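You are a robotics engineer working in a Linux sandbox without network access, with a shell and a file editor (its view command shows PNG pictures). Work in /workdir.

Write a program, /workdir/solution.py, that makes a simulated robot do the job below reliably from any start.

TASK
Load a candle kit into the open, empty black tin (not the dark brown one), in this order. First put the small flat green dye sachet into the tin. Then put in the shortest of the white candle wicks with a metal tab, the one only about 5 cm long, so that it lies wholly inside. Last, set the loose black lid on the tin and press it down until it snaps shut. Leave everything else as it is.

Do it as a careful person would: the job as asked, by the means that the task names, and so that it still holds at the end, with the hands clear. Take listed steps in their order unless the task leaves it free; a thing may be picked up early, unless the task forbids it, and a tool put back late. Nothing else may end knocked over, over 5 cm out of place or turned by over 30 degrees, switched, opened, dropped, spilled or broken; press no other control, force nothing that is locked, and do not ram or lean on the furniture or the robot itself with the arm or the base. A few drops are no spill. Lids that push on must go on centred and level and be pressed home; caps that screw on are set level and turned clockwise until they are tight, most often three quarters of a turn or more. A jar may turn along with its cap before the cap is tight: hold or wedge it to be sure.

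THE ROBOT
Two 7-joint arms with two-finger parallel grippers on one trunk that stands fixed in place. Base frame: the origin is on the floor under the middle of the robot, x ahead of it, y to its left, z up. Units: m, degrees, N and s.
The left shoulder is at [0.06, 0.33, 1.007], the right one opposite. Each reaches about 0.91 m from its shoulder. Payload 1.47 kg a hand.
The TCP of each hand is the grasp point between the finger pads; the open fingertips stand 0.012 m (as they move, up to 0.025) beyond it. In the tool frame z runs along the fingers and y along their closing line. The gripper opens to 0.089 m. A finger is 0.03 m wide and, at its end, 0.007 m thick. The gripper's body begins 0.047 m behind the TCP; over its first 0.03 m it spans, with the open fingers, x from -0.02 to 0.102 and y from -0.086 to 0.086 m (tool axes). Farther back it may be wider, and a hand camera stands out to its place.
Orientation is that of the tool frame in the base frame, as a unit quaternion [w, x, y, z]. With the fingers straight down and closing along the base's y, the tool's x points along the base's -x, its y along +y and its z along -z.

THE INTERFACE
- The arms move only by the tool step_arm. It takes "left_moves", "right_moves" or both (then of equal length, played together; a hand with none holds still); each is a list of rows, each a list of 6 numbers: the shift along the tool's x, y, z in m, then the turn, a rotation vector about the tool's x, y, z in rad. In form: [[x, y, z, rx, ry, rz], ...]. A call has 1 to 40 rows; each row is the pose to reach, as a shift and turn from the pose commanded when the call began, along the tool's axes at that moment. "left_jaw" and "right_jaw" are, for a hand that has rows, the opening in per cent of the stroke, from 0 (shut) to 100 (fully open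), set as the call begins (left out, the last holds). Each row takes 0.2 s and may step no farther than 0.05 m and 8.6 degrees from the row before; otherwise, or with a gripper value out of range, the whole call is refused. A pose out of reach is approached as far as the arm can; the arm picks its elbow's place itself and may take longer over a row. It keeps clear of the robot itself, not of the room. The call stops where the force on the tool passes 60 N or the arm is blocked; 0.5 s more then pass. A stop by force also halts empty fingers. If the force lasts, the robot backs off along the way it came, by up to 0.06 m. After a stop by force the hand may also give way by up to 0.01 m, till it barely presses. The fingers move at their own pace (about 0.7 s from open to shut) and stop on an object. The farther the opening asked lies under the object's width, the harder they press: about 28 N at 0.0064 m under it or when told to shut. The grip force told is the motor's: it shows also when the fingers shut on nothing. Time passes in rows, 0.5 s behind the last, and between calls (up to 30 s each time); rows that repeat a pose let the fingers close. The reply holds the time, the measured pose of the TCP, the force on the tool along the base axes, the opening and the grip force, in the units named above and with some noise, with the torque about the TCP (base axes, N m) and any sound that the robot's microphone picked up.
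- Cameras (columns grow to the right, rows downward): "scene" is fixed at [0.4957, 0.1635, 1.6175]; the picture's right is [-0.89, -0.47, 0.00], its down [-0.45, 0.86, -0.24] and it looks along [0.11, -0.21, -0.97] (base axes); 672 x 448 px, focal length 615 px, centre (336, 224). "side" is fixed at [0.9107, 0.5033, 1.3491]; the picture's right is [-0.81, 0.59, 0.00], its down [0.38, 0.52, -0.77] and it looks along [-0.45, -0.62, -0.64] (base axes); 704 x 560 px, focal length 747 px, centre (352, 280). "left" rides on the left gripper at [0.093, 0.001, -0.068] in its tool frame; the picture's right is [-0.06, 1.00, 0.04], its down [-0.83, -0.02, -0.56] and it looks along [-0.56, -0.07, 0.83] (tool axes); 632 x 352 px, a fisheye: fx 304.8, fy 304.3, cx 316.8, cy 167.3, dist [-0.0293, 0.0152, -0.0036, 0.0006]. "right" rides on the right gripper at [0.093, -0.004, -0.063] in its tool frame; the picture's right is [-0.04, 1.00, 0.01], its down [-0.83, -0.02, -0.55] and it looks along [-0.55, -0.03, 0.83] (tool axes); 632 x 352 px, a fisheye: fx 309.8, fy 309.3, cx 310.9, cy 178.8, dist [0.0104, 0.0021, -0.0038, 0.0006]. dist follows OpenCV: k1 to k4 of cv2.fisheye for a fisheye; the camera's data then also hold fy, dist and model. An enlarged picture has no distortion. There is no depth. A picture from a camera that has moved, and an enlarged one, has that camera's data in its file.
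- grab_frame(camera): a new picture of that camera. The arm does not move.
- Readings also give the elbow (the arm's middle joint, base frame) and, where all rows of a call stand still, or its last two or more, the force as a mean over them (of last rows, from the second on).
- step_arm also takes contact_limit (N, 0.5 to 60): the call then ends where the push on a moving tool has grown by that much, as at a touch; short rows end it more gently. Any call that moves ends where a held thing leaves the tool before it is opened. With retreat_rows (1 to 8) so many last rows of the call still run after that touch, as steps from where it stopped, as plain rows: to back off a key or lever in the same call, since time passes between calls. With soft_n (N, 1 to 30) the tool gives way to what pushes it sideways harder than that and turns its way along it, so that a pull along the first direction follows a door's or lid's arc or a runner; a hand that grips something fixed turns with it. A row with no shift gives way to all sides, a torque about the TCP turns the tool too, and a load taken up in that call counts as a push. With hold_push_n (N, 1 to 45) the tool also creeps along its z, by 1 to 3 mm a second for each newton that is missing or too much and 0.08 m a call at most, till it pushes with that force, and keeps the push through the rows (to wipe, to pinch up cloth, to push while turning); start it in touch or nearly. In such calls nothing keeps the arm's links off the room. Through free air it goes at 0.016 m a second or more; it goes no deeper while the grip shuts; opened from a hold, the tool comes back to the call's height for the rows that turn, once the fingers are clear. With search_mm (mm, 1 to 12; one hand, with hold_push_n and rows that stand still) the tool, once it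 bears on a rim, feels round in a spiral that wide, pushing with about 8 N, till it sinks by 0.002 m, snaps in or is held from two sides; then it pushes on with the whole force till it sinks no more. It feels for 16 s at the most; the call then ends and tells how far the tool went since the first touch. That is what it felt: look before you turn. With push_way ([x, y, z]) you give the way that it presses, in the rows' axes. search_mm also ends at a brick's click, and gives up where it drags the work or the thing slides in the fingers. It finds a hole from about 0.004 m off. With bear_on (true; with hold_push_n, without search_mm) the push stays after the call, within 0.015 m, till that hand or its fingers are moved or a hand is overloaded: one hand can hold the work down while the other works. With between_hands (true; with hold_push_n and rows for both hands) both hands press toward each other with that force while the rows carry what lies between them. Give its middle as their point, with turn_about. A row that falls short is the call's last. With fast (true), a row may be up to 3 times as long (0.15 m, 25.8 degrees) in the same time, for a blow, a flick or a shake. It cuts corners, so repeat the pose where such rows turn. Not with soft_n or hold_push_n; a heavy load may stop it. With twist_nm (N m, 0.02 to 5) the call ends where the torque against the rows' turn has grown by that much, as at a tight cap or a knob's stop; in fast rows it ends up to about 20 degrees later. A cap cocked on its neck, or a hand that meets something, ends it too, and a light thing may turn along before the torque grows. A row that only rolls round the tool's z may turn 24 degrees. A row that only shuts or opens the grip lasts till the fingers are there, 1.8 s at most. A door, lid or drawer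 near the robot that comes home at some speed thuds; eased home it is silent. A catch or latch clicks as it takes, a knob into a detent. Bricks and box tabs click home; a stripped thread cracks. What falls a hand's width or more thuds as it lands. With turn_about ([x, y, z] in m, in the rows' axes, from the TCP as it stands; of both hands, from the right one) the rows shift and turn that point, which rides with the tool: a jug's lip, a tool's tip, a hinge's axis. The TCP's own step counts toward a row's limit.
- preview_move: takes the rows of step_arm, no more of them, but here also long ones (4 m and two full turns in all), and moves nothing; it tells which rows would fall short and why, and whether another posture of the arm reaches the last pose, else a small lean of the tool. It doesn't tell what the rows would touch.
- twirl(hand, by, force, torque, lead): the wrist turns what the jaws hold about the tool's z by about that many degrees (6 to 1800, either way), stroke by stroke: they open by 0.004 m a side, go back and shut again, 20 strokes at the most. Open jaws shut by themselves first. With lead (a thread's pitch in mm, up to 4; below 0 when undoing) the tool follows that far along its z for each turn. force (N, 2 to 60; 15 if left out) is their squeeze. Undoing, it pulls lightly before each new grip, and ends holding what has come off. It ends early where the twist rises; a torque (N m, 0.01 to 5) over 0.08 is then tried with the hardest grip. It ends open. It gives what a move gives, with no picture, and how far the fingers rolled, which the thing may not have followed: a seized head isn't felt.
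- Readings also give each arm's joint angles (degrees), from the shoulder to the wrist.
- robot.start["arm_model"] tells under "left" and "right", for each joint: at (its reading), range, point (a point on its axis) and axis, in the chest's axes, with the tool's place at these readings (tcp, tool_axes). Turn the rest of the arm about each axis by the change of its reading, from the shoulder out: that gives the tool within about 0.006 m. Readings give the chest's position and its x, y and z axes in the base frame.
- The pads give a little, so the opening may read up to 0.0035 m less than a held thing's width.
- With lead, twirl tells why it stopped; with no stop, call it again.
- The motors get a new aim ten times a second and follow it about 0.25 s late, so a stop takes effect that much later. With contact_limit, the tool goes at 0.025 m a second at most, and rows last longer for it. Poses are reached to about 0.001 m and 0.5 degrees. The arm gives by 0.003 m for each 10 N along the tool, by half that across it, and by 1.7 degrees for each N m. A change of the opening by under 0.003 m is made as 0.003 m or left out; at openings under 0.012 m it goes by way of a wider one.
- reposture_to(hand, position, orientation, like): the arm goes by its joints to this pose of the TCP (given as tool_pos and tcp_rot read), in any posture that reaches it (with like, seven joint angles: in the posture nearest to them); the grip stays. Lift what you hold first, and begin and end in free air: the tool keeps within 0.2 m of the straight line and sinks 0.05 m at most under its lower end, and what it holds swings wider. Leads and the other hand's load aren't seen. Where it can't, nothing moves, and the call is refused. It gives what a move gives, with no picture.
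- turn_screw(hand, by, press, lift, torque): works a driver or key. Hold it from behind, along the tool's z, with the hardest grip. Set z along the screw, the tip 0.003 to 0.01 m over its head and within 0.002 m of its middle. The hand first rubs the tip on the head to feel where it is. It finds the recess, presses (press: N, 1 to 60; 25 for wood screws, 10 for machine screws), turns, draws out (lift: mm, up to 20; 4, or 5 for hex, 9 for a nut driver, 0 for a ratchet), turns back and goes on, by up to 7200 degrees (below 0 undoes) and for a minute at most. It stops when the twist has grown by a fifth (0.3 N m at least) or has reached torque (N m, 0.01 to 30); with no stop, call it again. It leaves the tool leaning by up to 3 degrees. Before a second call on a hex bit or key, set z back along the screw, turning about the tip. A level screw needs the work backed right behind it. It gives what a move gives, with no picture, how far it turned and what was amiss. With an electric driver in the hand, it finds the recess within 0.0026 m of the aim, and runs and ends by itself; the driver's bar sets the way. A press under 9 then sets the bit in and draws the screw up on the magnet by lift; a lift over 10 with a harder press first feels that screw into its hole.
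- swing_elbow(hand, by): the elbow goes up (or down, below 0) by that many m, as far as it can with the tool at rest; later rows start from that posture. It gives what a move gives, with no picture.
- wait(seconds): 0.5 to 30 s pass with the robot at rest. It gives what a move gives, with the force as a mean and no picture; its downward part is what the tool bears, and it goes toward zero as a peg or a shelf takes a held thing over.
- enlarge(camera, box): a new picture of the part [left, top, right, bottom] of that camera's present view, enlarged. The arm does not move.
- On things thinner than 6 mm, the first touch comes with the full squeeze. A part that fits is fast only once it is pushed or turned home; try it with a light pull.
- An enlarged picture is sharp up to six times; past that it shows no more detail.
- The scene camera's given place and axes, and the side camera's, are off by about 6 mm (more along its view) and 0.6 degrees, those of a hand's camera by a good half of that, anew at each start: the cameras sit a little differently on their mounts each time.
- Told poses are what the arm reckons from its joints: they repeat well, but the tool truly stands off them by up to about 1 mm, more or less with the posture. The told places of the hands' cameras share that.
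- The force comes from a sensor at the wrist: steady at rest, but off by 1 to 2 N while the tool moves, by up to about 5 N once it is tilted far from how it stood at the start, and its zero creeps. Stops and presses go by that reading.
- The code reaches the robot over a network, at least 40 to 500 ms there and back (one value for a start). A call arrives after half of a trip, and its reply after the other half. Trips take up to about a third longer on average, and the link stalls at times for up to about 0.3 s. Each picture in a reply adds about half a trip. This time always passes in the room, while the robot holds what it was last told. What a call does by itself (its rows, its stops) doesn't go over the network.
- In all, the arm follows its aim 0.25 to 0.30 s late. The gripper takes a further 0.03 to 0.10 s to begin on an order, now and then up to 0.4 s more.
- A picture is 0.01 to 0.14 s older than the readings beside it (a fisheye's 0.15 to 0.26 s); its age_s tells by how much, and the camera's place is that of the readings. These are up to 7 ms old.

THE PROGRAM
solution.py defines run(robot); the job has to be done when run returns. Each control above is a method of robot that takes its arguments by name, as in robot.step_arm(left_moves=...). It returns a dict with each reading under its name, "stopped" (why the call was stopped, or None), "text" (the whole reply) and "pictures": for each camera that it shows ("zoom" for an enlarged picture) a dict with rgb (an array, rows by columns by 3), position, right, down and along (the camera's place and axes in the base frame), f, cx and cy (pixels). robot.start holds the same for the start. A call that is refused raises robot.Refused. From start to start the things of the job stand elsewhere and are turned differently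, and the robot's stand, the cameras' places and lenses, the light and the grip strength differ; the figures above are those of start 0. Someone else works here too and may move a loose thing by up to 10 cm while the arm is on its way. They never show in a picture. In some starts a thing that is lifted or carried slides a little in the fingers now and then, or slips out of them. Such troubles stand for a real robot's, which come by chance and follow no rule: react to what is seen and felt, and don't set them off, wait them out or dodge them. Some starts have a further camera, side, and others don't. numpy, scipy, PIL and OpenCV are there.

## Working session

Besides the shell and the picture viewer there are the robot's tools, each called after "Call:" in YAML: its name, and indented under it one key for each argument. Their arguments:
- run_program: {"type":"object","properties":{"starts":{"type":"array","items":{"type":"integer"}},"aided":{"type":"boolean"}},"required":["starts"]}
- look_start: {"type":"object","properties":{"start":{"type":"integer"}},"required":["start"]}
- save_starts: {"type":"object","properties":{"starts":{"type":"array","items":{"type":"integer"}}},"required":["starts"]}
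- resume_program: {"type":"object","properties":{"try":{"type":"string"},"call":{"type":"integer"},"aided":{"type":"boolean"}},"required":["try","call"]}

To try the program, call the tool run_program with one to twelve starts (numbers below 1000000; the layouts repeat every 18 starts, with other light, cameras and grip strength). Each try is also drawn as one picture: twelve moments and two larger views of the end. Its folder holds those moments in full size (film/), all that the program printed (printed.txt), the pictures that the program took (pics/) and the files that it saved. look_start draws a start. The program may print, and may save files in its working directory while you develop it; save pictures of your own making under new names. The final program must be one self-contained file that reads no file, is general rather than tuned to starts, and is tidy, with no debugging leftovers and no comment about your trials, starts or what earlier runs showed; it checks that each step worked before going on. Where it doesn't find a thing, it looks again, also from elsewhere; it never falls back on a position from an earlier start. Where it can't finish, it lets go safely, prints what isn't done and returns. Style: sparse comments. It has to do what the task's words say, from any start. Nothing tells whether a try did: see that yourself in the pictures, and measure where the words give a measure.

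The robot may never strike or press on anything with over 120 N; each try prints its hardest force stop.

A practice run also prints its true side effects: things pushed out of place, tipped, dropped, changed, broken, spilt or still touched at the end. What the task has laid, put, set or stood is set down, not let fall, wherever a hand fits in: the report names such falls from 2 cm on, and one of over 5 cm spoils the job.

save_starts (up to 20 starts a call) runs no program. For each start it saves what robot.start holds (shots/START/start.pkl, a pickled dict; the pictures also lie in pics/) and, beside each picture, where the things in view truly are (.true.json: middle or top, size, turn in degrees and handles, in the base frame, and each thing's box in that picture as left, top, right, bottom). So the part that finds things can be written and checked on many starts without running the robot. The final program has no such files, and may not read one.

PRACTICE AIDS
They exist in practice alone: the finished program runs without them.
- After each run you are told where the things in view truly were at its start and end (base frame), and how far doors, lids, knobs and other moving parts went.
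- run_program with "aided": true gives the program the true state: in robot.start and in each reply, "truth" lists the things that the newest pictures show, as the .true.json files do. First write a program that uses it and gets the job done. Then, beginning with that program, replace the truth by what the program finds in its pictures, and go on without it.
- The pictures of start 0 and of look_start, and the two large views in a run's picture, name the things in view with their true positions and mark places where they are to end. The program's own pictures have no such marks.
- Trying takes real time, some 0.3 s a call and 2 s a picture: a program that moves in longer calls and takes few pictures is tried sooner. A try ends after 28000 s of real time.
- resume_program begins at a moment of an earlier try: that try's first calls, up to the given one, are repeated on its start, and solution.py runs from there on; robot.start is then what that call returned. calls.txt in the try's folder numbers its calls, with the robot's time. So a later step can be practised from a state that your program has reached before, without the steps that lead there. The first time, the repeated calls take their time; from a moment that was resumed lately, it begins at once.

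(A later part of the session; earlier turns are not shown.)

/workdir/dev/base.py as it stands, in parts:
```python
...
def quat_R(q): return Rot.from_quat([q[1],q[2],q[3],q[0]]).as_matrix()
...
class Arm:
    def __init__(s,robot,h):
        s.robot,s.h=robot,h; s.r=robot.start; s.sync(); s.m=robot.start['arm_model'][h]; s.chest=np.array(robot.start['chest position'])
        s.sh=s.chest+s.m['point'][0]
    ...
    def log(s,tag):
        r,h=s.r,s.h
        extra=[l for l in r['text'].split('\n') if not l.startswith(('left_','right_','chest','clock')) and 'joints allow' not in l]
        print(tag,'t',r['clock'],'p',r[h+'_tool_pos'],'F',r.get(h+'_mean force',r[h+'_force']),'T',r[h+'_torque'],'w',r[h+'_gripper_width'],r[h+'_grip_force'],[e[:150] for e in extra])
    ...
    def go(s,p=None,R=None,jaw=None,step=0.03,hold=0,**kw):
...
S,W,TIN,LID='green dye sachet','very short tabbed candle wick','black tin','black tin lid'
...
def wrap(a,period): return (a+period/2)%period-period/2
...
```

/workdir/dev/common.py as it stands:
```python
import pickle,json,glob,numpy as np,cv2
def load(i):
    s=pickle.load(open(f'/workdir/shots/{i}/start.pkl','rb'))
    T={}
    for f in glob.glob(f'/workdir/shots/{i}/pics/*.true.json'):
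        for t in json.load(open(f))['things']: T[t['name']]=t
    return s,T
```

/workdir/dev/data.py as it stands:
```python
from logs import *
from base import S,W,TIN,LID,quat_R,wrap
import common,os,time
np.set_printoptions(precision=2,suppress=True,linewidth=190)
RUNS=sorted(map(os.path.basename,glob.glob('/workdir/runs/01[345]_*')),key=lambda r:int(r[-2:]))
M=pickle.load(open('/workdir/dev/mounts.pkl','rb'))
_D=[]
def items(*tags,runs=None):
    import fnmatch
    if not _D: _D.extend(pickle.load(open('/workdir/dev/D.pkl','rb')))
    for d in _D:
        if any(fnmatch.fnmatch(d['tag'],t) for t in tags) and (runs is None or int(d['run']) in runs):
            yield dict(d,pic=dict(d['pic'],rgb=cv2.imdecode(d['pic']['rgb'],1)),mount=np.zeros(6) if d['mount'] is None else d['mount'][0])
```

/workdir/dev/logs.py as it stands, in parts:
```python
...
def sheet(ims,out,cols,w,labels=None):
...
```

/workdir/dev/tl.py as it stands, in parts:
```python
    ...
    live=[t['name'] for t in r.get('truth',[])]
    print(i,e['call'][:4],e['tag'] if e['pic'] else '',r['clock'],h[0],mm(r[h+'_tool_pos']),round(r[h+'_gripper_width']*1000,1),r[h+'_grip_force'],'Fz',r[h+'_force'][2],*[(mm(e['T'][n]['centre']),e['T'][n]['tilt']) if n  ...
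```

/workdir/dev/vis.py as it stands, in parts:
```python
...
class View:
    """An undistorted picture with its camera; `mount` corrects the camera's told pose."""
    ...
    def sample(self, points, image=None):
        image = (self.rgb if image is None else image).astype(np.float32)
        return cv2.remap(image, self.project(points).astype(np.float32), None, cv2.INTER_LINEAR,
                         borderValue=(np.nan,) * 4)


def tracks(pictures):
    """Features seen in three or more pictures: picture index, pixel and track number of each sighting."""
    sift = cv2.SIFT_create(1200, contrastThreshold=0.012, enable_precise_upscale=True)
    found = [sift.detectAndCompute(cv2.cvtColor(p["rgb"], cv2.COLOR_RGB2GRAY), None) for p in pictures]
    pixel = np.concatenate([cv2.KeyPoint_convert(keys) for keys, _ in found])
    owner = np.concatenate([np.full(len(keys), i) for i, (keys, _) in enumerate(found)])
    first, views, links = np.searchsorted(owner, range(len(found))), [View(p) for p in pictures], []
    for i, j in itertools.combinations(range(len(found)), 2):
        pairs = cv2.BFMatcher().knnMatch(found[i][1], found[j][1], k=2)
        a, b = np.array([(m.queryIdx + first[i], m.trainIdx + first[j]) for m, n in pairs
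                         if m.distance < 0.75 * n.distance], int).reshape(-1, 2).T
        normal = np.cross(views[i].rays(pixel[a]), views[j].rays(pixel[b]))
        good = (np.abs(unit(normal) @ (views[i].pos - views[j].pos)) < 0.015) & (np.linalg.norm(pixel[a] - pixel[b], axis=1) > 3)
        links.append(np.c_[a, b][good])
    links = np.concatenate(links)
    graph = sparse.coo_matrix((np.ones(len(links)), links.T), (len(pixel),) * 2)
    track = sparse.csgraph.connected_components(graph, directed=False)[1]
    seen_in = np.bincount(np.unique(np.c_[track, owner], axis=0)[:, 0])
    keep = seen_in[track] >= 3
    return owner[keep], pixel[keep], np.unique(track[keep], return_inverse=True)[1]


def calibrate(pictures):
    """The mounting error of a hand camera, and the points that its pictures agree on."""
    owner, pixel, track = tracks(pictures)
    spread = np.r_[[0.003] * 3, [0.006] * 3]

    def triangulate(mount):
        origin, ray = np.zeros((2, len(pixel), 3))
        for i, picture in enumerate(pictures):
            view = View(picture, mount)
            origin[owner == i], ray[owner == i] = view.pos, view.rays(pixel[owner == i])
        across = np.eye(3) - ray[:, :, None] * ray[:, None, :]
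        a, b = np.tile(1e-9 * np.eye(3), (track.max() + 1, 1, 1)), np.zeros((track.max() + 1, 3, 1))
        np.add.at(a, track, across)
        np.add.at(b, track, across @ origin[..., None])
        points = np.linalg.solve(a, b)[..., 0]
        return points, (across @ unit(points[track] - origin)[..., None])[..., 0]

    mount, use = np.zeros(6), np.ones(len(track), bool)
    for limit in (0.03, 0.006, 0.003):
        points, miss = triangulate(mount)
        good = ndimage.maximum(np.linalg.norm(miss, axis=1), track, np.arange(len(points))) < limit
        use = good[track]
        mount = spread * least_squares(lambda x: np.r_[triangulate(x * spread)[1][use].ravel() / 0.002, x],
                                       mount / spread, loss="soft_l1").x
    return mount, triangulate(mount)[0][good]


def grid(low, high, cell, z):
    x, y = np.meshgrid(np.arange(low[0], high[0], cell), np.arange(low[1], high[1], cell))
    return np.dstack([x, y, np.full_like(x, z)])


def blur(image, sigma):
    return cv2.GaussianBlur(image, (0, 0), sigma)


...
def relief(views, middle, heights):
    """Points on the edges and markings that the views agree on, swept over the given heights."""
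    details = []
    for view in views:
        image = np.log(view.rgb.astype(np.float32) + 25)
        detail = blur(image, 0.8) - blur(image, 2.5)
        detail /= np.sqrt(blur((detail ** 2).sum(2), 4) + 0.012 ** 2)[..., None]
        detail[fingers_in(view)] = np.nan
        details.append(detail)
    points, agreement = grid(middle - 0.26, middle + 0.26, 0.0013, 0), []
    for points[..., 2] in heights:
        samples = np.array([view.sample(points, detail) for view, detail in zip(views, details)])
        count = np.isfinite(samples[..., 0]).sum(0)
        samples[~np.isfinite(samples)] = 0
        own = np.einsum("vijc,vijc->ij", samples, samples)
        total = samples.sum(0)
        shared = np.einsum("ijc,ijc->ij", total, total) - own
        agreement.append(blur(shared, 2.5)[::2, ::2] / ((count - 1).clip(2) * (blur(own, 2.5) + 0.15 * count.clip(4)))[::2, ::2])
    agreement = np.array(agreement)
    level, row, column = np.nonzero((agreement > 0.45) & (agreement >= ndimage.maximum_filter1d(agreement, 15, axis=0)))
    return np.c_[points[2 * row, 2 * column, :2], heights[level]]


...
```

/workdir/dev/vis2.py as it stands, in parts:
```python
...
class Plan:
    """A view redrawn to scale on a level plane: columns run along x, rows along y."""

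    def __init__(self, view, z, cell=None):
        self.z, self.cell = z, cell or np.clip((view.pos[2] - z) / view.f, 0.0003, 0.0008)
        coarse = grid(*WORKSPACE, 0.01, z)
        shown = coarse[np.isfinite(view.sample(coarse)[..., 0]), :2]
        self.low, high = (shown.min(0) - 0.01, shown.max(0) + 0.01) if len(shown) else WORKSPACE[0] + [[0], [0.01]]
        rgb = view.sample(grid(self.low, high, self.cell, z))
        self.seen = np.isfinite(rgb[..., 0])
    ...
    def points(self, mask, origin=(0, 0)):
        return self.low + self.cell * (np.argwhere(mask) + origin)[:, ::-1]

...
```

View /workdir/pics/m1.png

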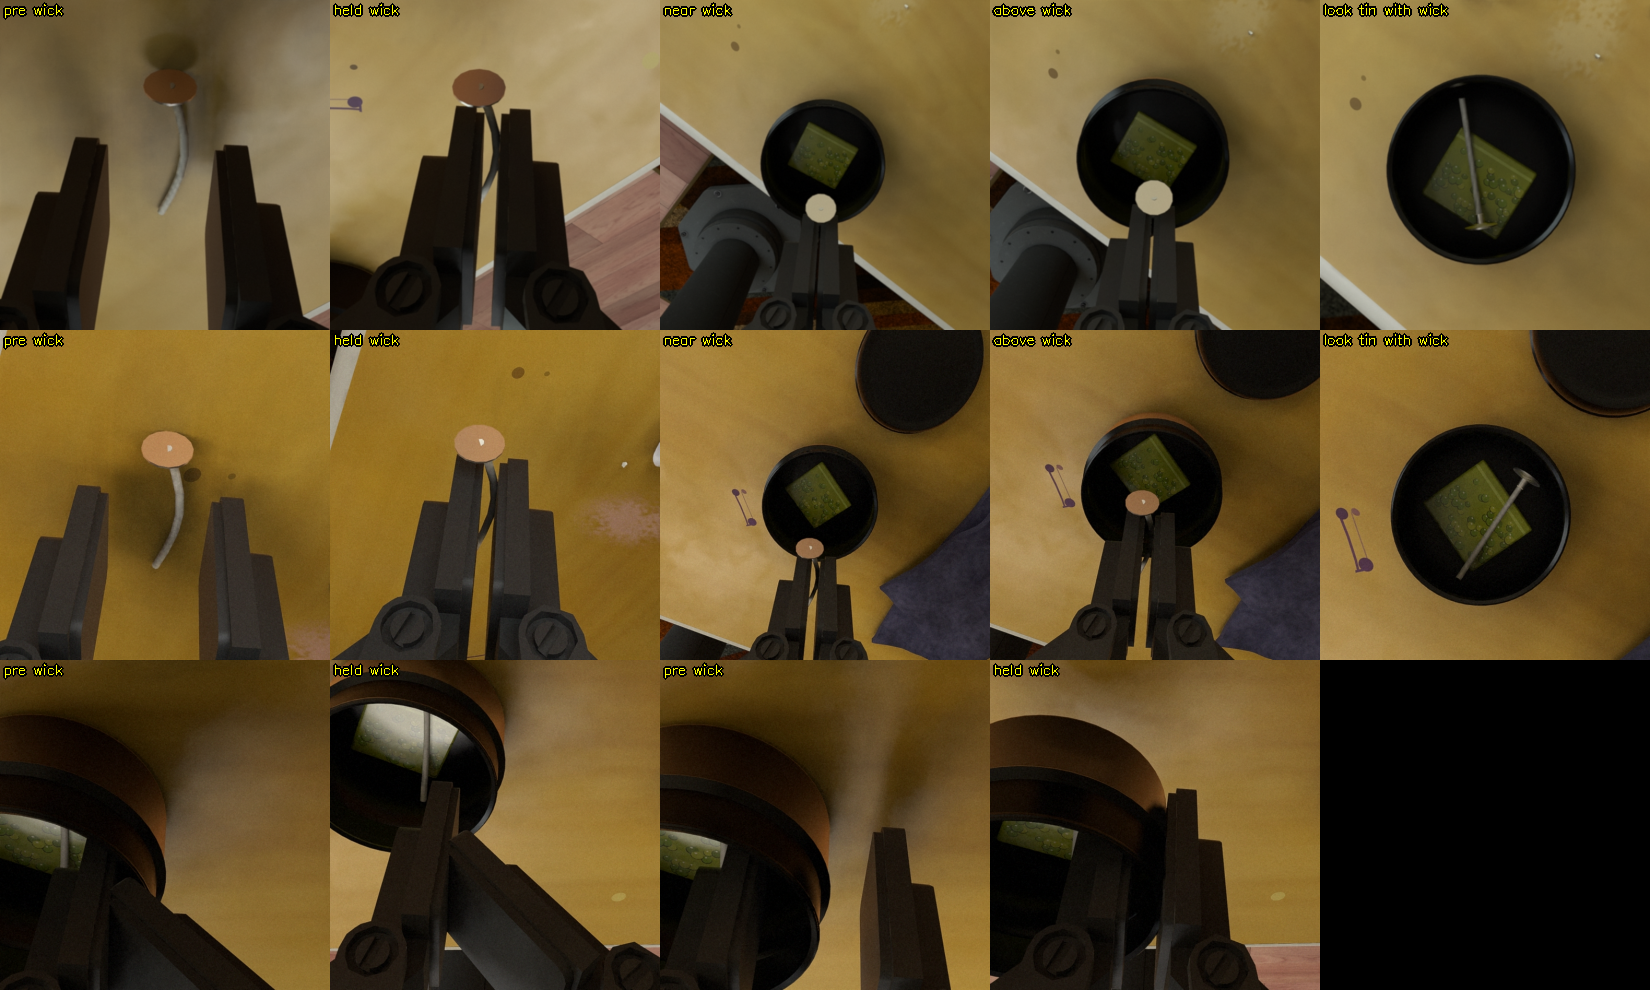

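```bash
cd /workdir/dev; cat > t1.py <<'E'
from data import *
from vis2 import *
def table_height(points,middle):
    z=np.sort(points[(np.linalg.norm((points-middle)[:,:2],axis=1)<0.35)&(np.abs(points[:,2]-middle[2])<0.2),2])
    crowd=np.searchsorted(z,z+0.004)-np.arange(len(z))
    first=np.argmax(crowd>=0.4*crowd.max())
    return np.median(z[first:first+crowd[first]]),crowd.max()
o=[]
for (run,cam),(m,P) in M.items():
    d=next(items('scene',runs=[int(run[-2:])])); c=np.array(d['T'][TIN]['centre'])
    z,n=table_height(P,c); o.append(((z-d['z0'])*1000,n))
print(np.array(o).T)
print('held')
for d in items('held sachet','above sachet'):
    v=View(d['pic'],d['mount']); h=d['cam']; p=np.array(d['r'][h+'_tool_pos']); R=quat_R(d['r'][h+'_tcp_rot'])
    rgb=np.nanmedian(v.sample(p+grid([-0.024,-0.003],[0,0.003],0.0005,0.024)@R.T).reshape(-1,3),0)
    g=lambda c:(c[1]+5)/(c.sum()+15)
    t=np.median(v.rgb[:150].reshape(-1,3),0)
    print(d['run'],d['tag'][:2],rgb.round(),round(g(rgb),2),round(g(t),2),round(d['T'][S]['centre'][2]-d['z0'],3),d['r'][h+'_grip_force'],end=' | ' if d['tag'][0]=='h' else '\n')
print('contents')
for tag in ('look tin','look tin with sachet','look tin with wick'):
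  o=[]
  for d in items(tag):
    if d['run']=='46' and tag!='look tin with wick': continue
    v=View(d['pic'],d['mount']); t=d['T'][TIN]; c=np.r_[t['centre'][:2],d['z0']]; R=t['size'][0]/2
    G=grid(c-1.2*R,c+1.2*R,0.0004,d['z0']+0.007); rgb=blur(np.nan_to_num(v.sample(G)),1.2); r=np.linalg.norm((G-c)[...,:2],axis=2)/R
    g=(rgb[...,1]+5)/(rgb.sum(2)+15); floor=np.percentile(rgb[r<0.88],20,axis=0)
    area=(((rgb[...,1]-rgb[...,2])>floor[1]-floor[2]+8)&(r<0.9)).sum()*0.16
    ridge=cv2.morphologyEx(np.log(rgb[...,2]+10),cv2.MORPH_TOPHAT,cv2.getStructuringElement(2,(15,15)))
    lab,n=ndimage.label(cv2.morphologyEx(((ridge>0.22)&(r<0.93)).astype(np.uint8),cv2.MORPH_OPEN,np.ones((3,3))))
    L=max([2*cv2.minEnclosingCircle(G[lab==k][:,:2].astype(np.float32)*1000)[1] for k in range(1,n+1)]+[0])
    o.append((int(d['run']),area,L,d['T'].get(W,{'size':[0]})['size'][0]*1000))
  print(tag); print(np.array(o).T.astype(int))
E
python t1.py
```

```text
[[-0.31  0.39  0.64  3.3   1.17 -0.52 -0.06  0.35  0.21  0.5   0.54  0.21  0.44 -0.37  2.49 -0.04 -0.73  0.06 -0.33  0.7   0.67  1.06  0.59  1.17  0.57  1.98]
 [36.   75.   73.   51.   42.   83.   33.   26.   36.   57.   26.   20.   45.   17.   28.   35.   46.   47.   41.   35.   30.   24.   25.   98.   24.   29.  ]]
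held
36 he [41. 39. 10.] 0.42 0.36 0.05 9.7 | 36 ab [33. 32.  8.] 0.42 0.36 0.05 9.6
37 he [32. 28.  8.] 0.4 0.33 0.05 0.3 | 37 ab [35. 31. 10.] 0.39 0.33 0.049 0.2
38 he [56. 52. 14.] 0.42 0.34 0.053 0.5 | 38 ab [58. 54. 15.] 0.42 0.34 0.053 0.2
39 he [35. 32.  8.] 0.41 0.34 0.048 8.6 | 39 ab [33. 31.  8.] 0.41 0.34 0.049 9.0
40 he [51. 49. 13.] 0.42 0.34 0.047 9.7 | 40 ab [57. 54. 16.] 0.42 0.34 0.047 9.4
41 he [38. 32.  7.] 0.41 0.34 0.049 11.9 | 41 ab [33. 28.  6.] 0.41 0.35 0.049 11.7
42 he [23. 18.  3.] 0.38 0.29 0.05 6.6 | 42 ab [24. 18.  4.] 0.38 0.29 0.051 6.3
43 he [35. 37.  9.] 0.44 0.32 0.045 0.4 | 43 ab [35. 37.  9.] 0.44 0.32 0.05 0.3
44 he [33. 32.  9.] 0.42 0.35 0.054 6.6 | 44 ab [28. 26.  8.] 0.4 0.35 0.053 6.3
45 he [40. 42. 11.] 0.43 0.37 0.055 4.1 | 45 ab [37. 37. 10.] 0.42 0.37 0.054 4.3
46 he [31. 29.  9.] 0.4 0.36 0.052 3.8 | 46 ab [31. 28. 10.] 0.4 0.36 0.052 4.1
46 he [27. 23. 17.] 0.34 0.42 0.005 0.1 | 46 he [143. 115.  61.] 0.36 0.36 0.005 0.0 | 47 he [35. 35.  4.] 0.44 0.34 0.055 5.2 | 47 ab [27. 24.  6.] 0.41 0.33 0.055 2.7
48 he [35. 32. 12.] 0.39 0.33 0.051 0.6 | 48 ab [38. 35. 10.] 0.41 0.33 0.049 0.4
49 he [35. 37. 12.] 0.42 0.32 0.054 0.6 | 49 ab [35. 35. 11.] 0.42 0.32 0.054 0.6
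50 he [34. 30.  5.] 0.42 0.36 0.055 0.6 | 50 ab [29. 24.  7.] 0.39 0.36 0.055 0.8
51 he [46. 49. 12.] 0.44 0.35 0.055 0.2 | 51 ab [47. 50. 11.] 0.45 0.34 0.055 1.0
52 he [34. 33.  6.] 0.43 0.38 0.056 6.0 | 52 ab [30. 28.  7.] 0.41 0.38 0.056 5.3
53 he [27. 23.  5.] 0.4 0.35 0.049 9.2 | 53 ab [36. 32.  6.] 0.41 0.35 0.049 8.7
contents
look tin
[[  36   36   37   37   38   39   40   41   41   42   43   44   45   47   48   49   50   50   51   52   53]
 [   0 1004    0  932    0    0    0    0  862    0    0    0    0    0    0    0    0 1211    0    0    0]
 [   0    2    0    1    0    0    0    0   13    0    0    0    0    0    0    0    0   27    0    0    0]
 [  48   48   47   47   51   46   46   45   45   45   48   51   53   52   51   52   53   53   52   53   47]]
look tin with sachet
[[  36   37   38   39   40   41   42   43   44   45   47   48   49   50   51   52   53]
 [ 991  972 1132  932  910  895  873  971 1092 1193 1123 1092 1122 1188 1157 1189  904]
 [   5   11    3   11    1    3   19    2    4    6   13    3    2   12   32   10   17]
 [  48   47   51   46   46   45   45   48   51   53   52   51   52   53   52   53   47]]
look tin with wick
[[  36   37   38   39   40   41   42   43   44   45   46   47   48   49   50   51   52   53]
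 [ 997  973 1161  954  935  805  888  997 1070 1252  993 1134 1065 1057 1176 1154 1237  903]
 [  53   47   52   46   46   42   45   48   51   53   49   53   51   52   54   53   53   47]
 [  48   47   51   46   46   45   45   48   51   53   47   52   51   52   53   52   53   47]]
```

```bash
cd /workdir; ls runs | tr '\n' ' '; ls runs/015_start50; tail -c 1500 runs/015_start50/printed.txt | tr -s ' '; head -5 runs/015_start50/calls.txt; grep -il "fell\|fall" runs/*/*.txt; cat dev/events.py | head -30
```

```text
002_start3 004_start3 005_start3 006_start3 007_start3 008_start3 009_start17 009_start3 009_start4 010_start3 011_start3 011_start4 012_start0 012_start13 013_start37 013_start38 014_start36 014_start39 014_start40 014_start41 014_start42 014_start43 014_start44 014_start45 015_start46 015_start47 015_start48 015_start49 015_start50 015_start51 015_start52 015_start53 calls.txt
film
film.png
log.pkl
pics
printed.txt
solution.py
 
1 3.8 s reposture_to
2 7.5 s reposture_to
3 7.8 s grab_frame
4 8.3 s enlarge
5 12.1 s step_arm
runs/004_start3/printed.txt
from logs import *
from base import *
np.set_printoptions(precision=1,suppress=True)
import os
for run in sys.argv[1:]:
    run=os.path.basename(run); L=load(run); print('==',run,'snap' if any('snap' in e['r']['text'].split('heard')[-1][:30] for e in L[1:] if 'heard' in e['r']['text']) else 'NO SNAP',[e['kw'].get('hold_push_n') for e in L if 'heard: snap' in e['r']['text']])
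    for i in range(1,len(L)):
        a,b=L[i-1],L[i]; h='left' if any('left' in k for k in b['kw']) or 'left' in b['kw'].values() else 'right'
        for l in b['r']['text'].split('\n'):
            if ('heard' in l and 'snap' not in l) or 'left the tool' in l or 'out of reach' in l or 'blocked' in l: print('  ',i,b['tag'],l[:110])
        for n in (S,W,TIN,LID):
            if n not in a['T'] or n not in [t['name'] for t in a['r'].get('truth',[])]: continue
            p0,p1=np.array(a['T'][n]['centre']),np.array(b['T'][n]['centre'])
            k=[quat_R(e['r'][h+'_tcp_rot']).T@(p-e['r'][h+'_tool_pos']) for e,p in((a,p0),(b,p1))]
            if n==TIN:
                if np.linalg.norm(p1-p0)>0.006: print('  ',i,b['tag'],'TIN moved',(p1-p0)*1000,b['kw'].get('hold_push_n'),'tool',(b['r'][h+'_tool_pos']-p1)*1000)
            elif np.linalg.norm(p1-p0)>0.003 and np.linalg.norm(k[1]-k[0])>0.0025 and h+'_jaw' not in b['kw'] and np.linalg.norm(p0-a['T'][TIN]['centre'])>0.018 or np.linalg.norm((p1-p0)[:2])>0.015 and np.linalg.norm(k[0])>0.05 and np.linalg.norm(p0-a['T'][TIN]['centre'])>0.018:
                print('  ',i,b['tag'],n[-6:],'moved',(p1-p0)*1000,'in hand',(k[1]-k[0])*1000,a['T'][n]['tilt'],b['T'][n]['tilt'])
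```

```bash
cd /workdir/dev; cat > main.py <<'E'
"""Loads a candle kit: the dye sachet and the short wick go into the black tin, then its lid is pressed shut."""
import itertools
from dataclasses import dataclass, replace

import cv2
import numpy as np
from scipy import ndimage, sparse
from scipy.optimize import least_squares
from scipy.spatial.transform import Rotation

UP = np.array([0.0, 0.0, 1.0])
LEVEL = 1 - UP
STROKE = 0.0889
REACH = 0.88
WORKSPACE = np.array([[0.2, -1.1], [1.0, 1.1]])
ELBOW_UP = [-12, -30, 0, 135, 0, 74, 0]
ATTEMPTS = 8
HARDEST_PUSH = 50

# Outlines, as (radius, height) circles, and full heights, in units of the thing's radius.
OUTLINE = {"tin": [(1, 0.8), (0.958, 1.08)], "lid": [(1, 0.03), (0.965, 0.27), (0.943, 0.335)]}
HEIGHT = {"tin": 1.11, "lid": 0.35, "wick": 0.5, "sachet": 0.15}


class Stuck(Exception):
    pass


# ---------------------------------------------------------------- geometry

def unit(v):
    return v / np.linalg.norm(v, axis=-1, keepdims=True)


def apart(a, b):
    return np.linalg.norm((a - b)[..., :2], axis=-1)


def heading(v):
    return np.degrees(np.arctan2(v[1], v[0]))


def toward(yaw):
    yaw = np.radians(yaw)
    return np.stack([np.cos(yaw), np.sin(yaw), 0 * yaw], -1)


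def ring(middle, radius, count=36):
    return middle + radius * toward(np.linspace(0, 360, count, endpoint=False))


def grid(low, high, cell, z):
    x, y = np.meshgrid(np.arange(low[0], high[0], cell), np.arange(low[1], high[1], cell))
    return np.dstack([x, y, np.full_like(x, z)])


def fingertip(opening, x=0.0):
    """A point of the tool frame, level with the fingers' ends."""
    beyond = np.interp(opening, [0, 0.013, 0.027, 0.045, 0.062, 0.076, 0.089],
                       [0.0241, 0.0248, 0.0248, 0.0235, 0.0204, 0.0169, 0.0121])
    return np.array([x, 0, beyond])


def outside_hand(points, opening):
    """How far points of the tool frame lie outside the hand's envelope."""
    x, y, back = points[:, 0], np.abs(points[:, 1]), fingertip(opening)[2] - points[:, 2]
    side = opening / 2 + np.interp(back, [0.005, 0.007, 0.042, 0.066], [0.007, 0.012, 0.019, 0.048])
    front = np.interp(-points[:, 2], [0.02, 0.046, 0.047], [0.016, 0.025, 0.11])
    rear = np.interp(back, [0.045, 0.07, 0.09, 0.105], [0.016, 0.025, 0.03, 0.06])
    return np.max([y - side, x - front, -x - rear, -back], 0)


@dataclass
class Pose:
    """A TCP pose: the camera's side faces `yaw`, and the fingers lean that way from straight down by `tilt`."""
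    pos: np.ndarray
    yaw: float
    tilt: float

    @classmethod
    def putting(cls, tool_point, place, yaw, tilt):
        return cls(place - cls(place, yaw, tilt).rot @ tool_point, yaw, tilt)

    @property
    def rot(self):
        return Rotation.from_euler("ZXY", [self.yaw, 180, self.tilt], degrees=True).as_matrix()

    def __add__(self, shift):
        return replace(self, pos=self.pos + shift)

    def at(self, tool_points):
        return self.pos + tool_points @ self.rot.T

    def back(self, distance):
        return self + -distance * self.rot[:, 2]

    def steps_to(self, other, count):
        steps = np.linspace([*self.pos, self.yaw, self.tilt], [*other.pos, other.yaw, other.tilt], count + 1)
        return [Pose(step[:3], *step[3:]) for step in steps[1:]]


@dataclass
class Thing:
    """`pos` is the middle of the underside, `size` the length or diameter."""
    kind: str
    pos: np.ndarray
    size: float
    score: float
    yaw: float = 0.0
    width: float = 0.0

    @property
    def radius(self):
        return self.size / 2

    @property
    def top(self):
        return self.pos + HEIGHT[self.kind] * self.radius * UP


@dataclass
class Grasp:
    """At `pose` the fingers end level with the thing's underside, which lies at the tool's `point`."""
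    thing: Thing
    pose: Pose
    point: np.ndarray
    opening: float
    closing: float
    cost: float


# ---------------------------------------------------------------- pictures

def blur(image, sigma):
    return cv2.GaussianBlur(image, (0, 0), sigma)


def undistort(picture):
    """A hand camera's fisheye picture as a pinhole one, with the open fingers marked as hidden."""
    lens = np.array([[picture["f"], 0, picture["cx"]], [0, picture["fy"], picture["cy"]], [0, 0, 1]])
    flat = np.array([[330.0, 0, 399.5], [0, 330, 239.5], [0, 0, 1]])
    maps = cv2.fisheye.initUndistortRectifyMap(lens, np.array(picture["dist"], float), np.eye(3), flat,
                                               (800, 480), cv2.CV_32FC1)
    rgb = cv2.remap(picture["rgb"], *maps, cv2.INTER_CUBIC, borderMode=cv2.BORDER_REPLICATE)
    rows, columns = np.indices(rgb.shape[:2])
    across, below = np.abs(columns - 399.5) / 330, (rows - 239.5) / 330
    fingers = (below > 0.1) & (across > 0.24) & (across < 0.42 + 0.9 * below)
    hidden = fingers | (maps[1] < 0) | (maps[1] > len(picture["rgb"]) - 1)
    return dict(picture, rgb=rgb, f=330.0, cx=400, cy=240, hidden=hidden)


class View:
    """A pinhole picture with its camera; `mount` corrects the camera's told pose."""

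    def __init__(self, picture, mount=np.zeros(6)):
        self.rgb, self.f, self.hidden = picture["rgb"], picture["f"], picture.get("hidden", False)
        self.centre = np.array([picture["cx"], picture["cy"]]) - 0.5
        told = Rotation.from_matrix([picture[key] for key in ("right", "down", "along")])
        self.axes = (Rotation.from_rotvec(mount[3:]) * told).as_matrix()
        self.pos = picture["position"] + mount[:3] @ self.axes

    def project(self, points):
        v = (points - self.pos) @ self.axes.T
        return v[..., :2] / np.maximum(v[..., 2:], 1e-3) * self.f + self.centre

    def rays(self, pixels):
        return unit(np.c_[(pixels - self.centre) / self.f, np.ones(len(pixels))] @ self.axes)

    def sample(self, points, image=None):
        """The picture's values at a 2-D array of points, NaN where it doesn't show them."""
        image = (self.rgb if image is None else image).astype(np.float32)
        image[self.hidden] = np.nan
        return cv2.remap(image, self.project(points).astype(np.float32), None, cv2.INTER_LINEAR,
                         borderValue=(np.nan,) * 4)


class Plan:
    """A view redrawn to scale on a level plane: columns run along x, rows along y."""

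    def __init__(self, view, z, cell=None):
        self.cell = cell or np.clip((view.pos[2] - z) / view.f, 0.0003, 0.0008)
        coarse = grid(*WORKSPACE, 0.01, z)
        shown = coarse[np.isfinite(view.sample(coarse)[..., 0]), :2]
        shown = shown if len(shown) else WORKSPACE[:1]
        self.low = shown.min(0) - 0.01
        rgb = view.sample(grid(self.low, shown.max(0) + 0.01, self.cell, z))
        self.seen = ndimage.binary_erosion(np.isfinite(rgb[..., 0]))
        self.rgb = np.nan_to_num(rgb)

    def filter(self, image, operation, radius):
        disc = cv2.getStructuringElement(cv2.MORPH_ELLIPSE, (2 * round(radius / self.cell) + 1,) * 2)
        return cv2.morphologyEx(image, operation, disc)

    def patches(self, mask, shortest, longest):
        """For each wholly seen patch of about that extent: its cells, the cells round it, and its points."""
        count, labels, stats, _ = cv2.connectedComponentsWithStats(mask.astype(np.uint8))
        sides, margin = stats[:, 2:4] * self.cell, round(0.01 / self.cell)
        for label in np.flatnonzero((np.hypot(*sides.T) > shortest) & (sides.max(1) < longest) & (np.arange(count) > 0)):
            left, top, width, height, _ = stats[label]
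            corner = np.maximum([top - margin, left - margin], 0)
            patch = labels[corner[0]:top + height + margin, corner[1]:left + width + margin] == label
            gap = ndimage.distance_transform_edt(~ndimage.binary_fill_holes(patch)) * self.cell
            inside, around = np.argwhere(gap == 0) + corner, np.argwhere((gap > 0.003) & (gap < 0.007)) + corner
            if len(around) and self.seen[tuple((np.argwhere(gap < 0.004) + corner).T)].all():
                yield tuple(inside.T), tuple(around.T), self.low + self.cell * inside[:, ::-1]


# ---------------------------------------------------------------- surveying

def tracks(pictures):
    """Features seen in three or more pictures: picture index, pixel and track number of each sighting."""
    sift = cv2.SIFT_create(1200, contrastThreshold=0.012, enable_precise_upscale=True)
    found = [sift.detectAndCompute(cv2.cvtColor(p["rgb"], cv2.COLOR_RGB2GRAY), None) for p in pictures]
    pixel = np.array([key.pt for keys, _ in found for key in keys])
    owner = np.array([i for i, (keys, _) in enumerate(found) for _ in keys])
    first, views, links = np.searchsorted(owner, range(len(found))), [View(p) for p in pictures], []
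    for i, j in itertools.combinations(np.flatnonzero(np.bincount(owner) > 1), 2):
        pairs = cv2.BFMatcher().knnMatch(found[i][1], found[j][1], k=2)
        a, b = np.array([(m.queryIdx + first[i], m.trainIdx + first[j]) for m, n in pairs
                         if m.distance < 0.75 * n.distance], int).reshape(-1, 2).T
        normal = unit(np.cross(views[i].rays(pixel[a]), views[j].rays(pixel[b])))
        meet = np.abs(normal @ (views[i].pos - views[j].pos)) < 0.015
        links.append(np.c_[a, b][meet & (np.linalg.norm(pixel[a] - pixel[b], axis=1) > 3)])
    links = np.concatenate(links)
    graph = sparse.coo_matrix((np.ones(len(links)), links.T), (len(pixel),) * 2)
    track = sparse.csgraph.connected_components(graph, directed=False)[1]
    keep = np.bincount(np.unique(np.c_[track, owner], axis=0)[:, 0])[track] >= 3
    return owner[keep], pixel[keep], np.unique(track[keep], return_inverse=True)[1]


def calibrate(pictures):
    """The mounting error of a hand camera, and the points that its pictures agree on."""
    owner, pixel, track = tracks(pictures)
    spread = np.r_[[0.003] * 3, [0.006] * 3]

    def triangulate(mount):
        origin, ray = np.zeros((2, len(pixel), 3))
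        for i, picture in enumerate(pictures):
            view = View(picture, mount)
            origin[owner == i], ray[owner == i] = view.pos, view.rays(pixel[owner == i])
        across = np.eye(3) - ray[:, :, None] * ray[:, None, :]
        a, b = np.tile(1e-9 * np.eye(3), (track.max() + 1, 1, 1)), np.zeros((track.max() + 1, 3, 1))
        np.add.at(a, track, across)
        np.add.at(b, track, across @ origin[..., None])
        points = np.linalg.solve(a, b)[..., 0]
        return points, (across @ unit(points[track] - origin)[..., None])[..., 0]

    mount = np.zeros(6)
    for limit in (0.03, 0.006, 0.003):
        points, miss = triangulate(mount)
        good = ndimage.maximum(np.linalg.norm(miss, axis=1), track, np.arange(len(points))) < limit
        mount = spread * least_squares(lambda x: np.r_[triangulate(x * spread)[1][good[track]].ravel() / 0.002, x],
                                       mount / spread, loss="soft_l1").x
    return mount, triangulate(mount)[0][good]


def table_height(points, middle):
    """The lowest level on which many of the points lie, or None if there are too few."""
    z = np.sort(points[(apart(points, middle) < 0.35) & (np.abs(points[:, 2] - middle[2]) < 0.2), 2])
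    crowd = np.searchsorted(z, z + 0.004) - np.arange(len(z))
    if crowd.max(initial=0) < 8:
        return None
    first = np.argmax(crowd >= 0.4 * crowd.max())
    return np.median(z[first:first + crowd[first]])


def relief(views, middle):
    """Points on the edges and markings of whatever stands on the table, by a sweep over heights."""
    details = []
    for view in views:
        image = np.log(view.rgb.astype(np.float32) + 25)
        detail = blur(image, 0.8) - blur(image, 2.5)
        details.append(detail / np.sqrt(blur((detail ** 2).sum(2), 4) + 0.012 ** 2)[..., None])
    heights = middle[2] + np.arange(-0.006, 0.13, 0.002)
    points, agreement = grid(middle - 0.28, middle + 0.28, 0.0013, 0), []
    for height in heights:
        samples = np.array([view.sample(points + height * UP, detail) for view, detail in zip(views, details)])
        count = np.isfinite(samples[..., 0]).sum(0)
        samples[~np.isfinite(samples)] = 0
        own, total = np.einsum("vijc,vijc->ij", samples, samples), samples.sum(0)
        shared = blur(np.einsum("ijc,ijc->ij", total, total) - own, 2.5)
        agreement.append((shared / (count - 1).clip(2) / (blur(own, 2.5) + 0.15 * count.clip(4)))[::2, ::2])
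    agreement = np.array(agreement)
    peak = (agreement > 0.5) & (agreement >= ndimage.maximum_filter1d(agreement, 15, axis=0))
    backed = ndimage.uniform_filter(peak.astype(np.float32), 5) > 10 / 5 ** 3
    level, row, column = np.nonzero(peak & backed & (heights > middle[2] + 0.007)[:, None, None])
    return points[2 * row, 2 * column] + heights[level, None] * UP


def bare_table(view, places):
    """The picture's pixels that have the colour which prevails round the given places."""
    samples = view.sample(np.array([ring(place, 0.05) for place in places])).reshape(-1, 3)
    samples = samples[np.isfinite(samples[:, 0])]
    if not len(samples):
        return np.full(view.rgb.shape[:2], np.nan)
    table, rgb = np.median(samples, 0) + 5, blur(view.rgb, 1) + 5.0
    hue = table / table.sum()
    off = np.linalg.norm(rgb / rgb.sum(2, keepdims=True) - hue, axis=2)
    return (off < 0.55 * np.linalg.norm(hue - 1 / 3)) & (rgb.sum(2) > 0.55 * table.sum())


# ---------------------------------------------------------------- finding things

def distinct(things):
    kept = []
    for thing in sorted(things, key=lambda thing: -thing.score):
        if all(apart(thing.pos, other.pos) > 0.02 for other in kept):
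            kept.append(thing)
    return kept


def find_discs(view, z, kind):
    """Black discs of the size of the tin and its lid, taken for `kind` and to stand at height z."""
    plan = Plan(view, z + 0.03 * HEIGHT[kind], 0.0015)
    value = plan.rgb.max(2)
    around = cv2.dilate(cv2.medianBlur(value.astype(np.uint8), 15), np.ones((55, 55))) + 1.0
    black = np.clip((0.36 - value / around) / 0.12, 0, 1) * plan.seen
    other = (1 - black) * plan.seen * (value > 30)
    distance = np.hypot(*np.mgrid[-32:33, -32:33]) * plan.cell

    def share(image, inner, outer):
        band = ((distance >= inner) & (distance < outer)).astype(np.float32)
        return cv2.filter2D(image.astype(np.float32), -1, band / band.sum(), borderType=cv2.BORDER_CONSTANT)

    radii = np.arange(0.025, 0.043, 0.0015)
    scores = np.array([share(black, r - 0.012, r - 0.001) ** 2 * share(other, r + 0.002, r + 0.007) for r in radii])
    neutral = share(np.abs(plan.rgb[..., 0] - plan.rgb[..., 2]) < 14, 0.018, 0.027) > 0.5
    score = scores.max(0)
    peaks = np.argwhere((score > 0.45) & (score >= ndimage.maximum_filter(score, 9)) & neutral)
    return distinct(Thing(kind, np.r_[plan.low + plan.cell * np.array([column, row]), z],
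                          2 * radii[scores[:, row, column].argmax()], score[row, column]) for row, column in peaks)


def fit_round(view, thing, shift=0.005, rise=0.0, growth=0.003, lean=0.0, band=0.008):
    """Fits the tin or lid to its outline, within about these bounds; the score is the share of it that is seen."""
    step = 0.5 * np.linalg.norm(thing.top - view.pos) / view.f
    radii = thing.radius + np.arange(-band - 0.008, band + 0.012, step)
    points = np.stack([ring(thing.top, radius, 120) for radius in radii], 1)
    rays = unit(points - view.pos)
    brightening = np.nan_to_num(ndimage.gaussian_filter1d(view.sample(points, view.rgb.max(2)), 2, axis=1, order=1))
    spread = np.array([shift, shift, rise, growth, lean, lean])

    def beyond(rays, x):
        change = x * spread
        radius, axis = thing.radius + change[3], unit(np.r_[change[4:], 1])
        reach, gaps = rays / (rays @ axis)[..., None], []
        for size, height in OUTLINE[thing.kind]:
            middle = thing.pos + change[:3] + axis * height * radius - view.pos
            gaps.append(np.linalg.norm(reach * (middle @ axis) - middle, axis=-1) - size * radius)
        return np.min(gaps, 0)

    x = np.zeros(6)
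    for width in (band, band / 2, max(0.0015, 4 * step)):
        near = brightening * (np.abs(beyond(rays, x)) < width)
        edge = rays[np.arange(len(rays)), near.argmax(1)][near.max(1) > 3]
        x = least_squares(lambda x: np.r_[beyond(edge, x) / max(width / 8, step), x], x, loss="cauchy").x
    score = (np.abs(beyond(edge, x)) < max(0.0005, 2 * step)).sum() / len(rays)
    return replace(thing, pos=thing.pos + (x * spread)[:3], size=thing.size + 2 * x[3] * growth, score=score)


def find_sachets(view, z):
    """Filled rectangles of some 3 cm that are greener than what lies round them."""
    plan = Plan(view, z + 0.002)
    rgb, found = blur(plan.rgb, 0.0005 / plan.cell) + 5, []
    for share, lowest in ((rgb[..., 1] / rgb.sum(2), 0.34), (rgb[..., 1] / rgb[..., :2].sum(2), 0.42)):
        share = plan.filter(plan.filter(share, cv2.MORPH_CLOSE, 0.001), cv2.MORPH_OPEN, 0.002)
        for level in lowest + np.arange(0, 0.13, 0.01):
            for inside, around, points in plan.patches(share > level, 0.03, 0.06):
                middle, sides, yaw = cv2.minAreaRect(points.astype(np.float32))
                fill = len(points) * plan.cell ** 2 / np.prod(np.add(sides, plan.cell))
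                red, green, blue = np.median(rgb[inside], 0)
                contrast = min(np.median(share[inside]) - level, level - np.percentile(share[around], 70))
                if (min(sides) > 0.02 and 0.026 < max(sides) < 0.046 and fill > 0.75 and contrast > 0.008
                        and 0.82 < green / red < 1.2 and blue < 0.78 * green and green > 40):
                    found.append(Thing("sachet", np.r_[middle, z], max(sides), contrast * fill ** 4,
                                       yaw + 90 * (sides[1] > sides[0]), min(sides)))
    return distinct(found)


def find_wicks(view, z):
    """Thin pale lines of some 5 cm with both ends free; their yaw points to the tab."""
    plan = Plan(view, z + 0.003)
    rgb, found = np.log(blur(plan.rgb, max(0.0004 / plan.cell, 1.1)) + 30), []
    ridge = plan.filter(rgb[..., 1:].min(2) - 0.6 * rgb[..., 0], cv2.MORPH_TOPHAT, 0.0035)
    for level in 0.035 * 1.4 ** np.arange(8):
        for inside, around, points in plan.patches(ridge > level, 0.033, 0.064):
            axes = np.linalg.svd(points - points.mean(0), full_matrices=False)[2]
            along, across = axes @ (points - points.mean(0)).T
            curve = np.polyfit(along, across, 2)
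            length, width, bow = np.ptp(along), 4 * np.median(np.abs(across - np.polyval(curve, along))), abs(curve[0])
            clutter = np.percentile(np.abs(rgb[around] - np.median(rgb[around], 0)).max(1), 80)
            contrast = min(np.median(ridge[inside]) - level, level - np.percentile(ridge[around], 97))
            score = contrast / (clutter + 0.05) ** 2 * np.exp(-((length - 0.048) / 0.02) ** 2) * min(1, 0.2 + bow / 6)
            if 0.033 < length < 0.064 and width < 0.005 and bow < 13 and score > 0.25:
                middle = points.mean(0) + axes[0] * (along.min() + along.max()) / 2
                found.append(Thing("wick", np.r_[middle, z], length, score, heading(axes[0])))
    return [with_tab(view, cord) for cord in distinct(found)]


def with_tab(view, cord, tab=0.0025):
    """Lengthens a wick's cord by its tab, at the end that has more to show on either side."""
    def marks(yaw):
        beside = grid([cord.radius - 0.006, -0.01], [cord.radius + 0.008, 0.01], 0.0004, 0.005)
        patch = view.sample(cord.pos + beside @ [toward(yaw), toward(yaw + 90), UP])
        return np.nanpercentile(np.abs(np.diff(patch, axis=1)).sum((1, 2)), 65)

    yaw = max(cord.yaw, cord.yaw + 180, key=marks)
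    return replace(cord, pos=cord.pos + toward(yaw) * tab / 2, size=cord.size + tab, yaw=yaw)


def find(kind, view, z):
    if kind in OUTLINE:
        return find_discs(view, z, kind)
    return find_sachets(view, z) if kind == "sachet" else find_wicks(view, z)


def contents(view, tin):
    """What shows inside a round outline: the green area, and the points of the longest pale line."""
    cell = 0.0004
    points = grid(tin.pos - 1.2 * tin.radius, tin.pos + 1.2 * tin.radius, cell, tin.pos[2] + 0.007)
    _, green, blue = blur(np.nan_to_num(view.sample(points)), 1.2).transpose(2, 0, 1)
    within = apart(points, tin.pos) < 0.93 * tin.radius
    dye = within & (green - blue > np.percentile((green - blue)[within], 20) + 8)
    ridge = cv2.morphologyEx(np.log(blue + 10), cv2.MORPH_TOPHAT, cv2.getStructuringElement(cv2.MORPH_ELLIPSE, (15, 15)))
    labels, count = ndimage.label(ndimage.binary_opening(within & (ridge > 0.22) & (blue > 0.55 * green), np.ones((3, 3))))
    lines = [points[labels == label + 1] for label in range(count)]
    return dye.sum() * cell ** 2, max(lines, key=extent, default=tin.pos[None])


def extent(points):
    return 2 * cv2.minEnclosingCircle(points[:, :2].astype(np.float32))[1]


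# ---------------------------------------------------------------- the arms

class Arm:
    """One arm with its hand camera. `pose` is where it was last told to go."""

    def __init__(self, robot, name):
        self.robot, self.name, self.reply, self.sounds = robot, name, robot.start, ""
        self.shoulder = np.add(robot.start["chest position"], robot.start["arm_model"][name]["point"][0])
        self.lens, self.mount = robot.start["pictures"][name], None
        pos, rot = self.measured()
        camera = View(self.lens)
        self.eye, self.eye_axes = (camera.pos - pos) @ rot, camera.axes @ rot
        rest = np.array([0.38, 0.4 * np.sign(self.shoulder[1]), pos[2]])
        self.rest = Pose(rest, self.facing(rest), 0)
        self.pose = self.rot = None

    def read(self, key):
        return np.array(self.reply[f"{self.name}_{key}"])

    def measured(self):
        return self.read("tool_pos"), Rotation.from_quat(np.roll(self.read("tcp_rot"), -1)).as_matrix()

    def where(self, tool_points):
        pos, rot = self.measured()
        return pos + tool_points @ rot.T

    def in_tool(self, place):
        pos, rot = self.measured()
        return (place - pos) @ rot

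    def facing(self, place):
        return heading(place - self.shoulder)

    def slack(self, pose):
        """How much farther the wrist could be from the shoulder at this pose."""
        axis = pose.rot[:, 2]
        wrist = pose.pos - 0.247 * axis - self.shoulder
        return 0.649 - np.hypot(wrist @ axis, np.linalg.norm(np.cross(wrist, axis)) - 0.076)

    def upright(self, tool_point, place, tilt=0):
        """The pose that puts a tool point at a place, leaning out no more than the reach calls for."""
        poses = [Pose.putting(tool_point, place, self.facing(place), t) for t in range(tilt, 42, 2)]
        return next((pose for pose in poses if self.slack(pose) > 0.015), poses[-1])

    def viewpoint(self, place, yaw, tilt):
        pose = Pose.putting(self.eye, place, yaw, tilt)
        while self.slack(pose) < 0.02 and apart(pose.pos, self.shoulder) > 0.3:
            pose += -0.01 * toward(self.facing(pose.pos))
        return pose

    def park(self):
        if self.pose is self.rest:
            return
        if self.pose is not None:
            self.move(self.pose + ((self.rest.pos[2] - 0.05 - self.pose.pos[2]) * UP - 0.08 * toward(self.facing(self.pose.pos))))
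        turn = np.roll(Rotation.from_matrix(self.rest.rot).as_quat(), 1)
        self.reply = self.robot.reposture_to(hand=self.name, position=self.rest.pos.tolist(),
                                             orientation=turn.tolist(), like=ELBOW_UP)
        self.pose, self.rot = self.rest, self.rest.rot

    def move(self, goal, opening=None, step=0.04, settle=0, **options):
        """Goes straight to the goal and tells whether it got there."""
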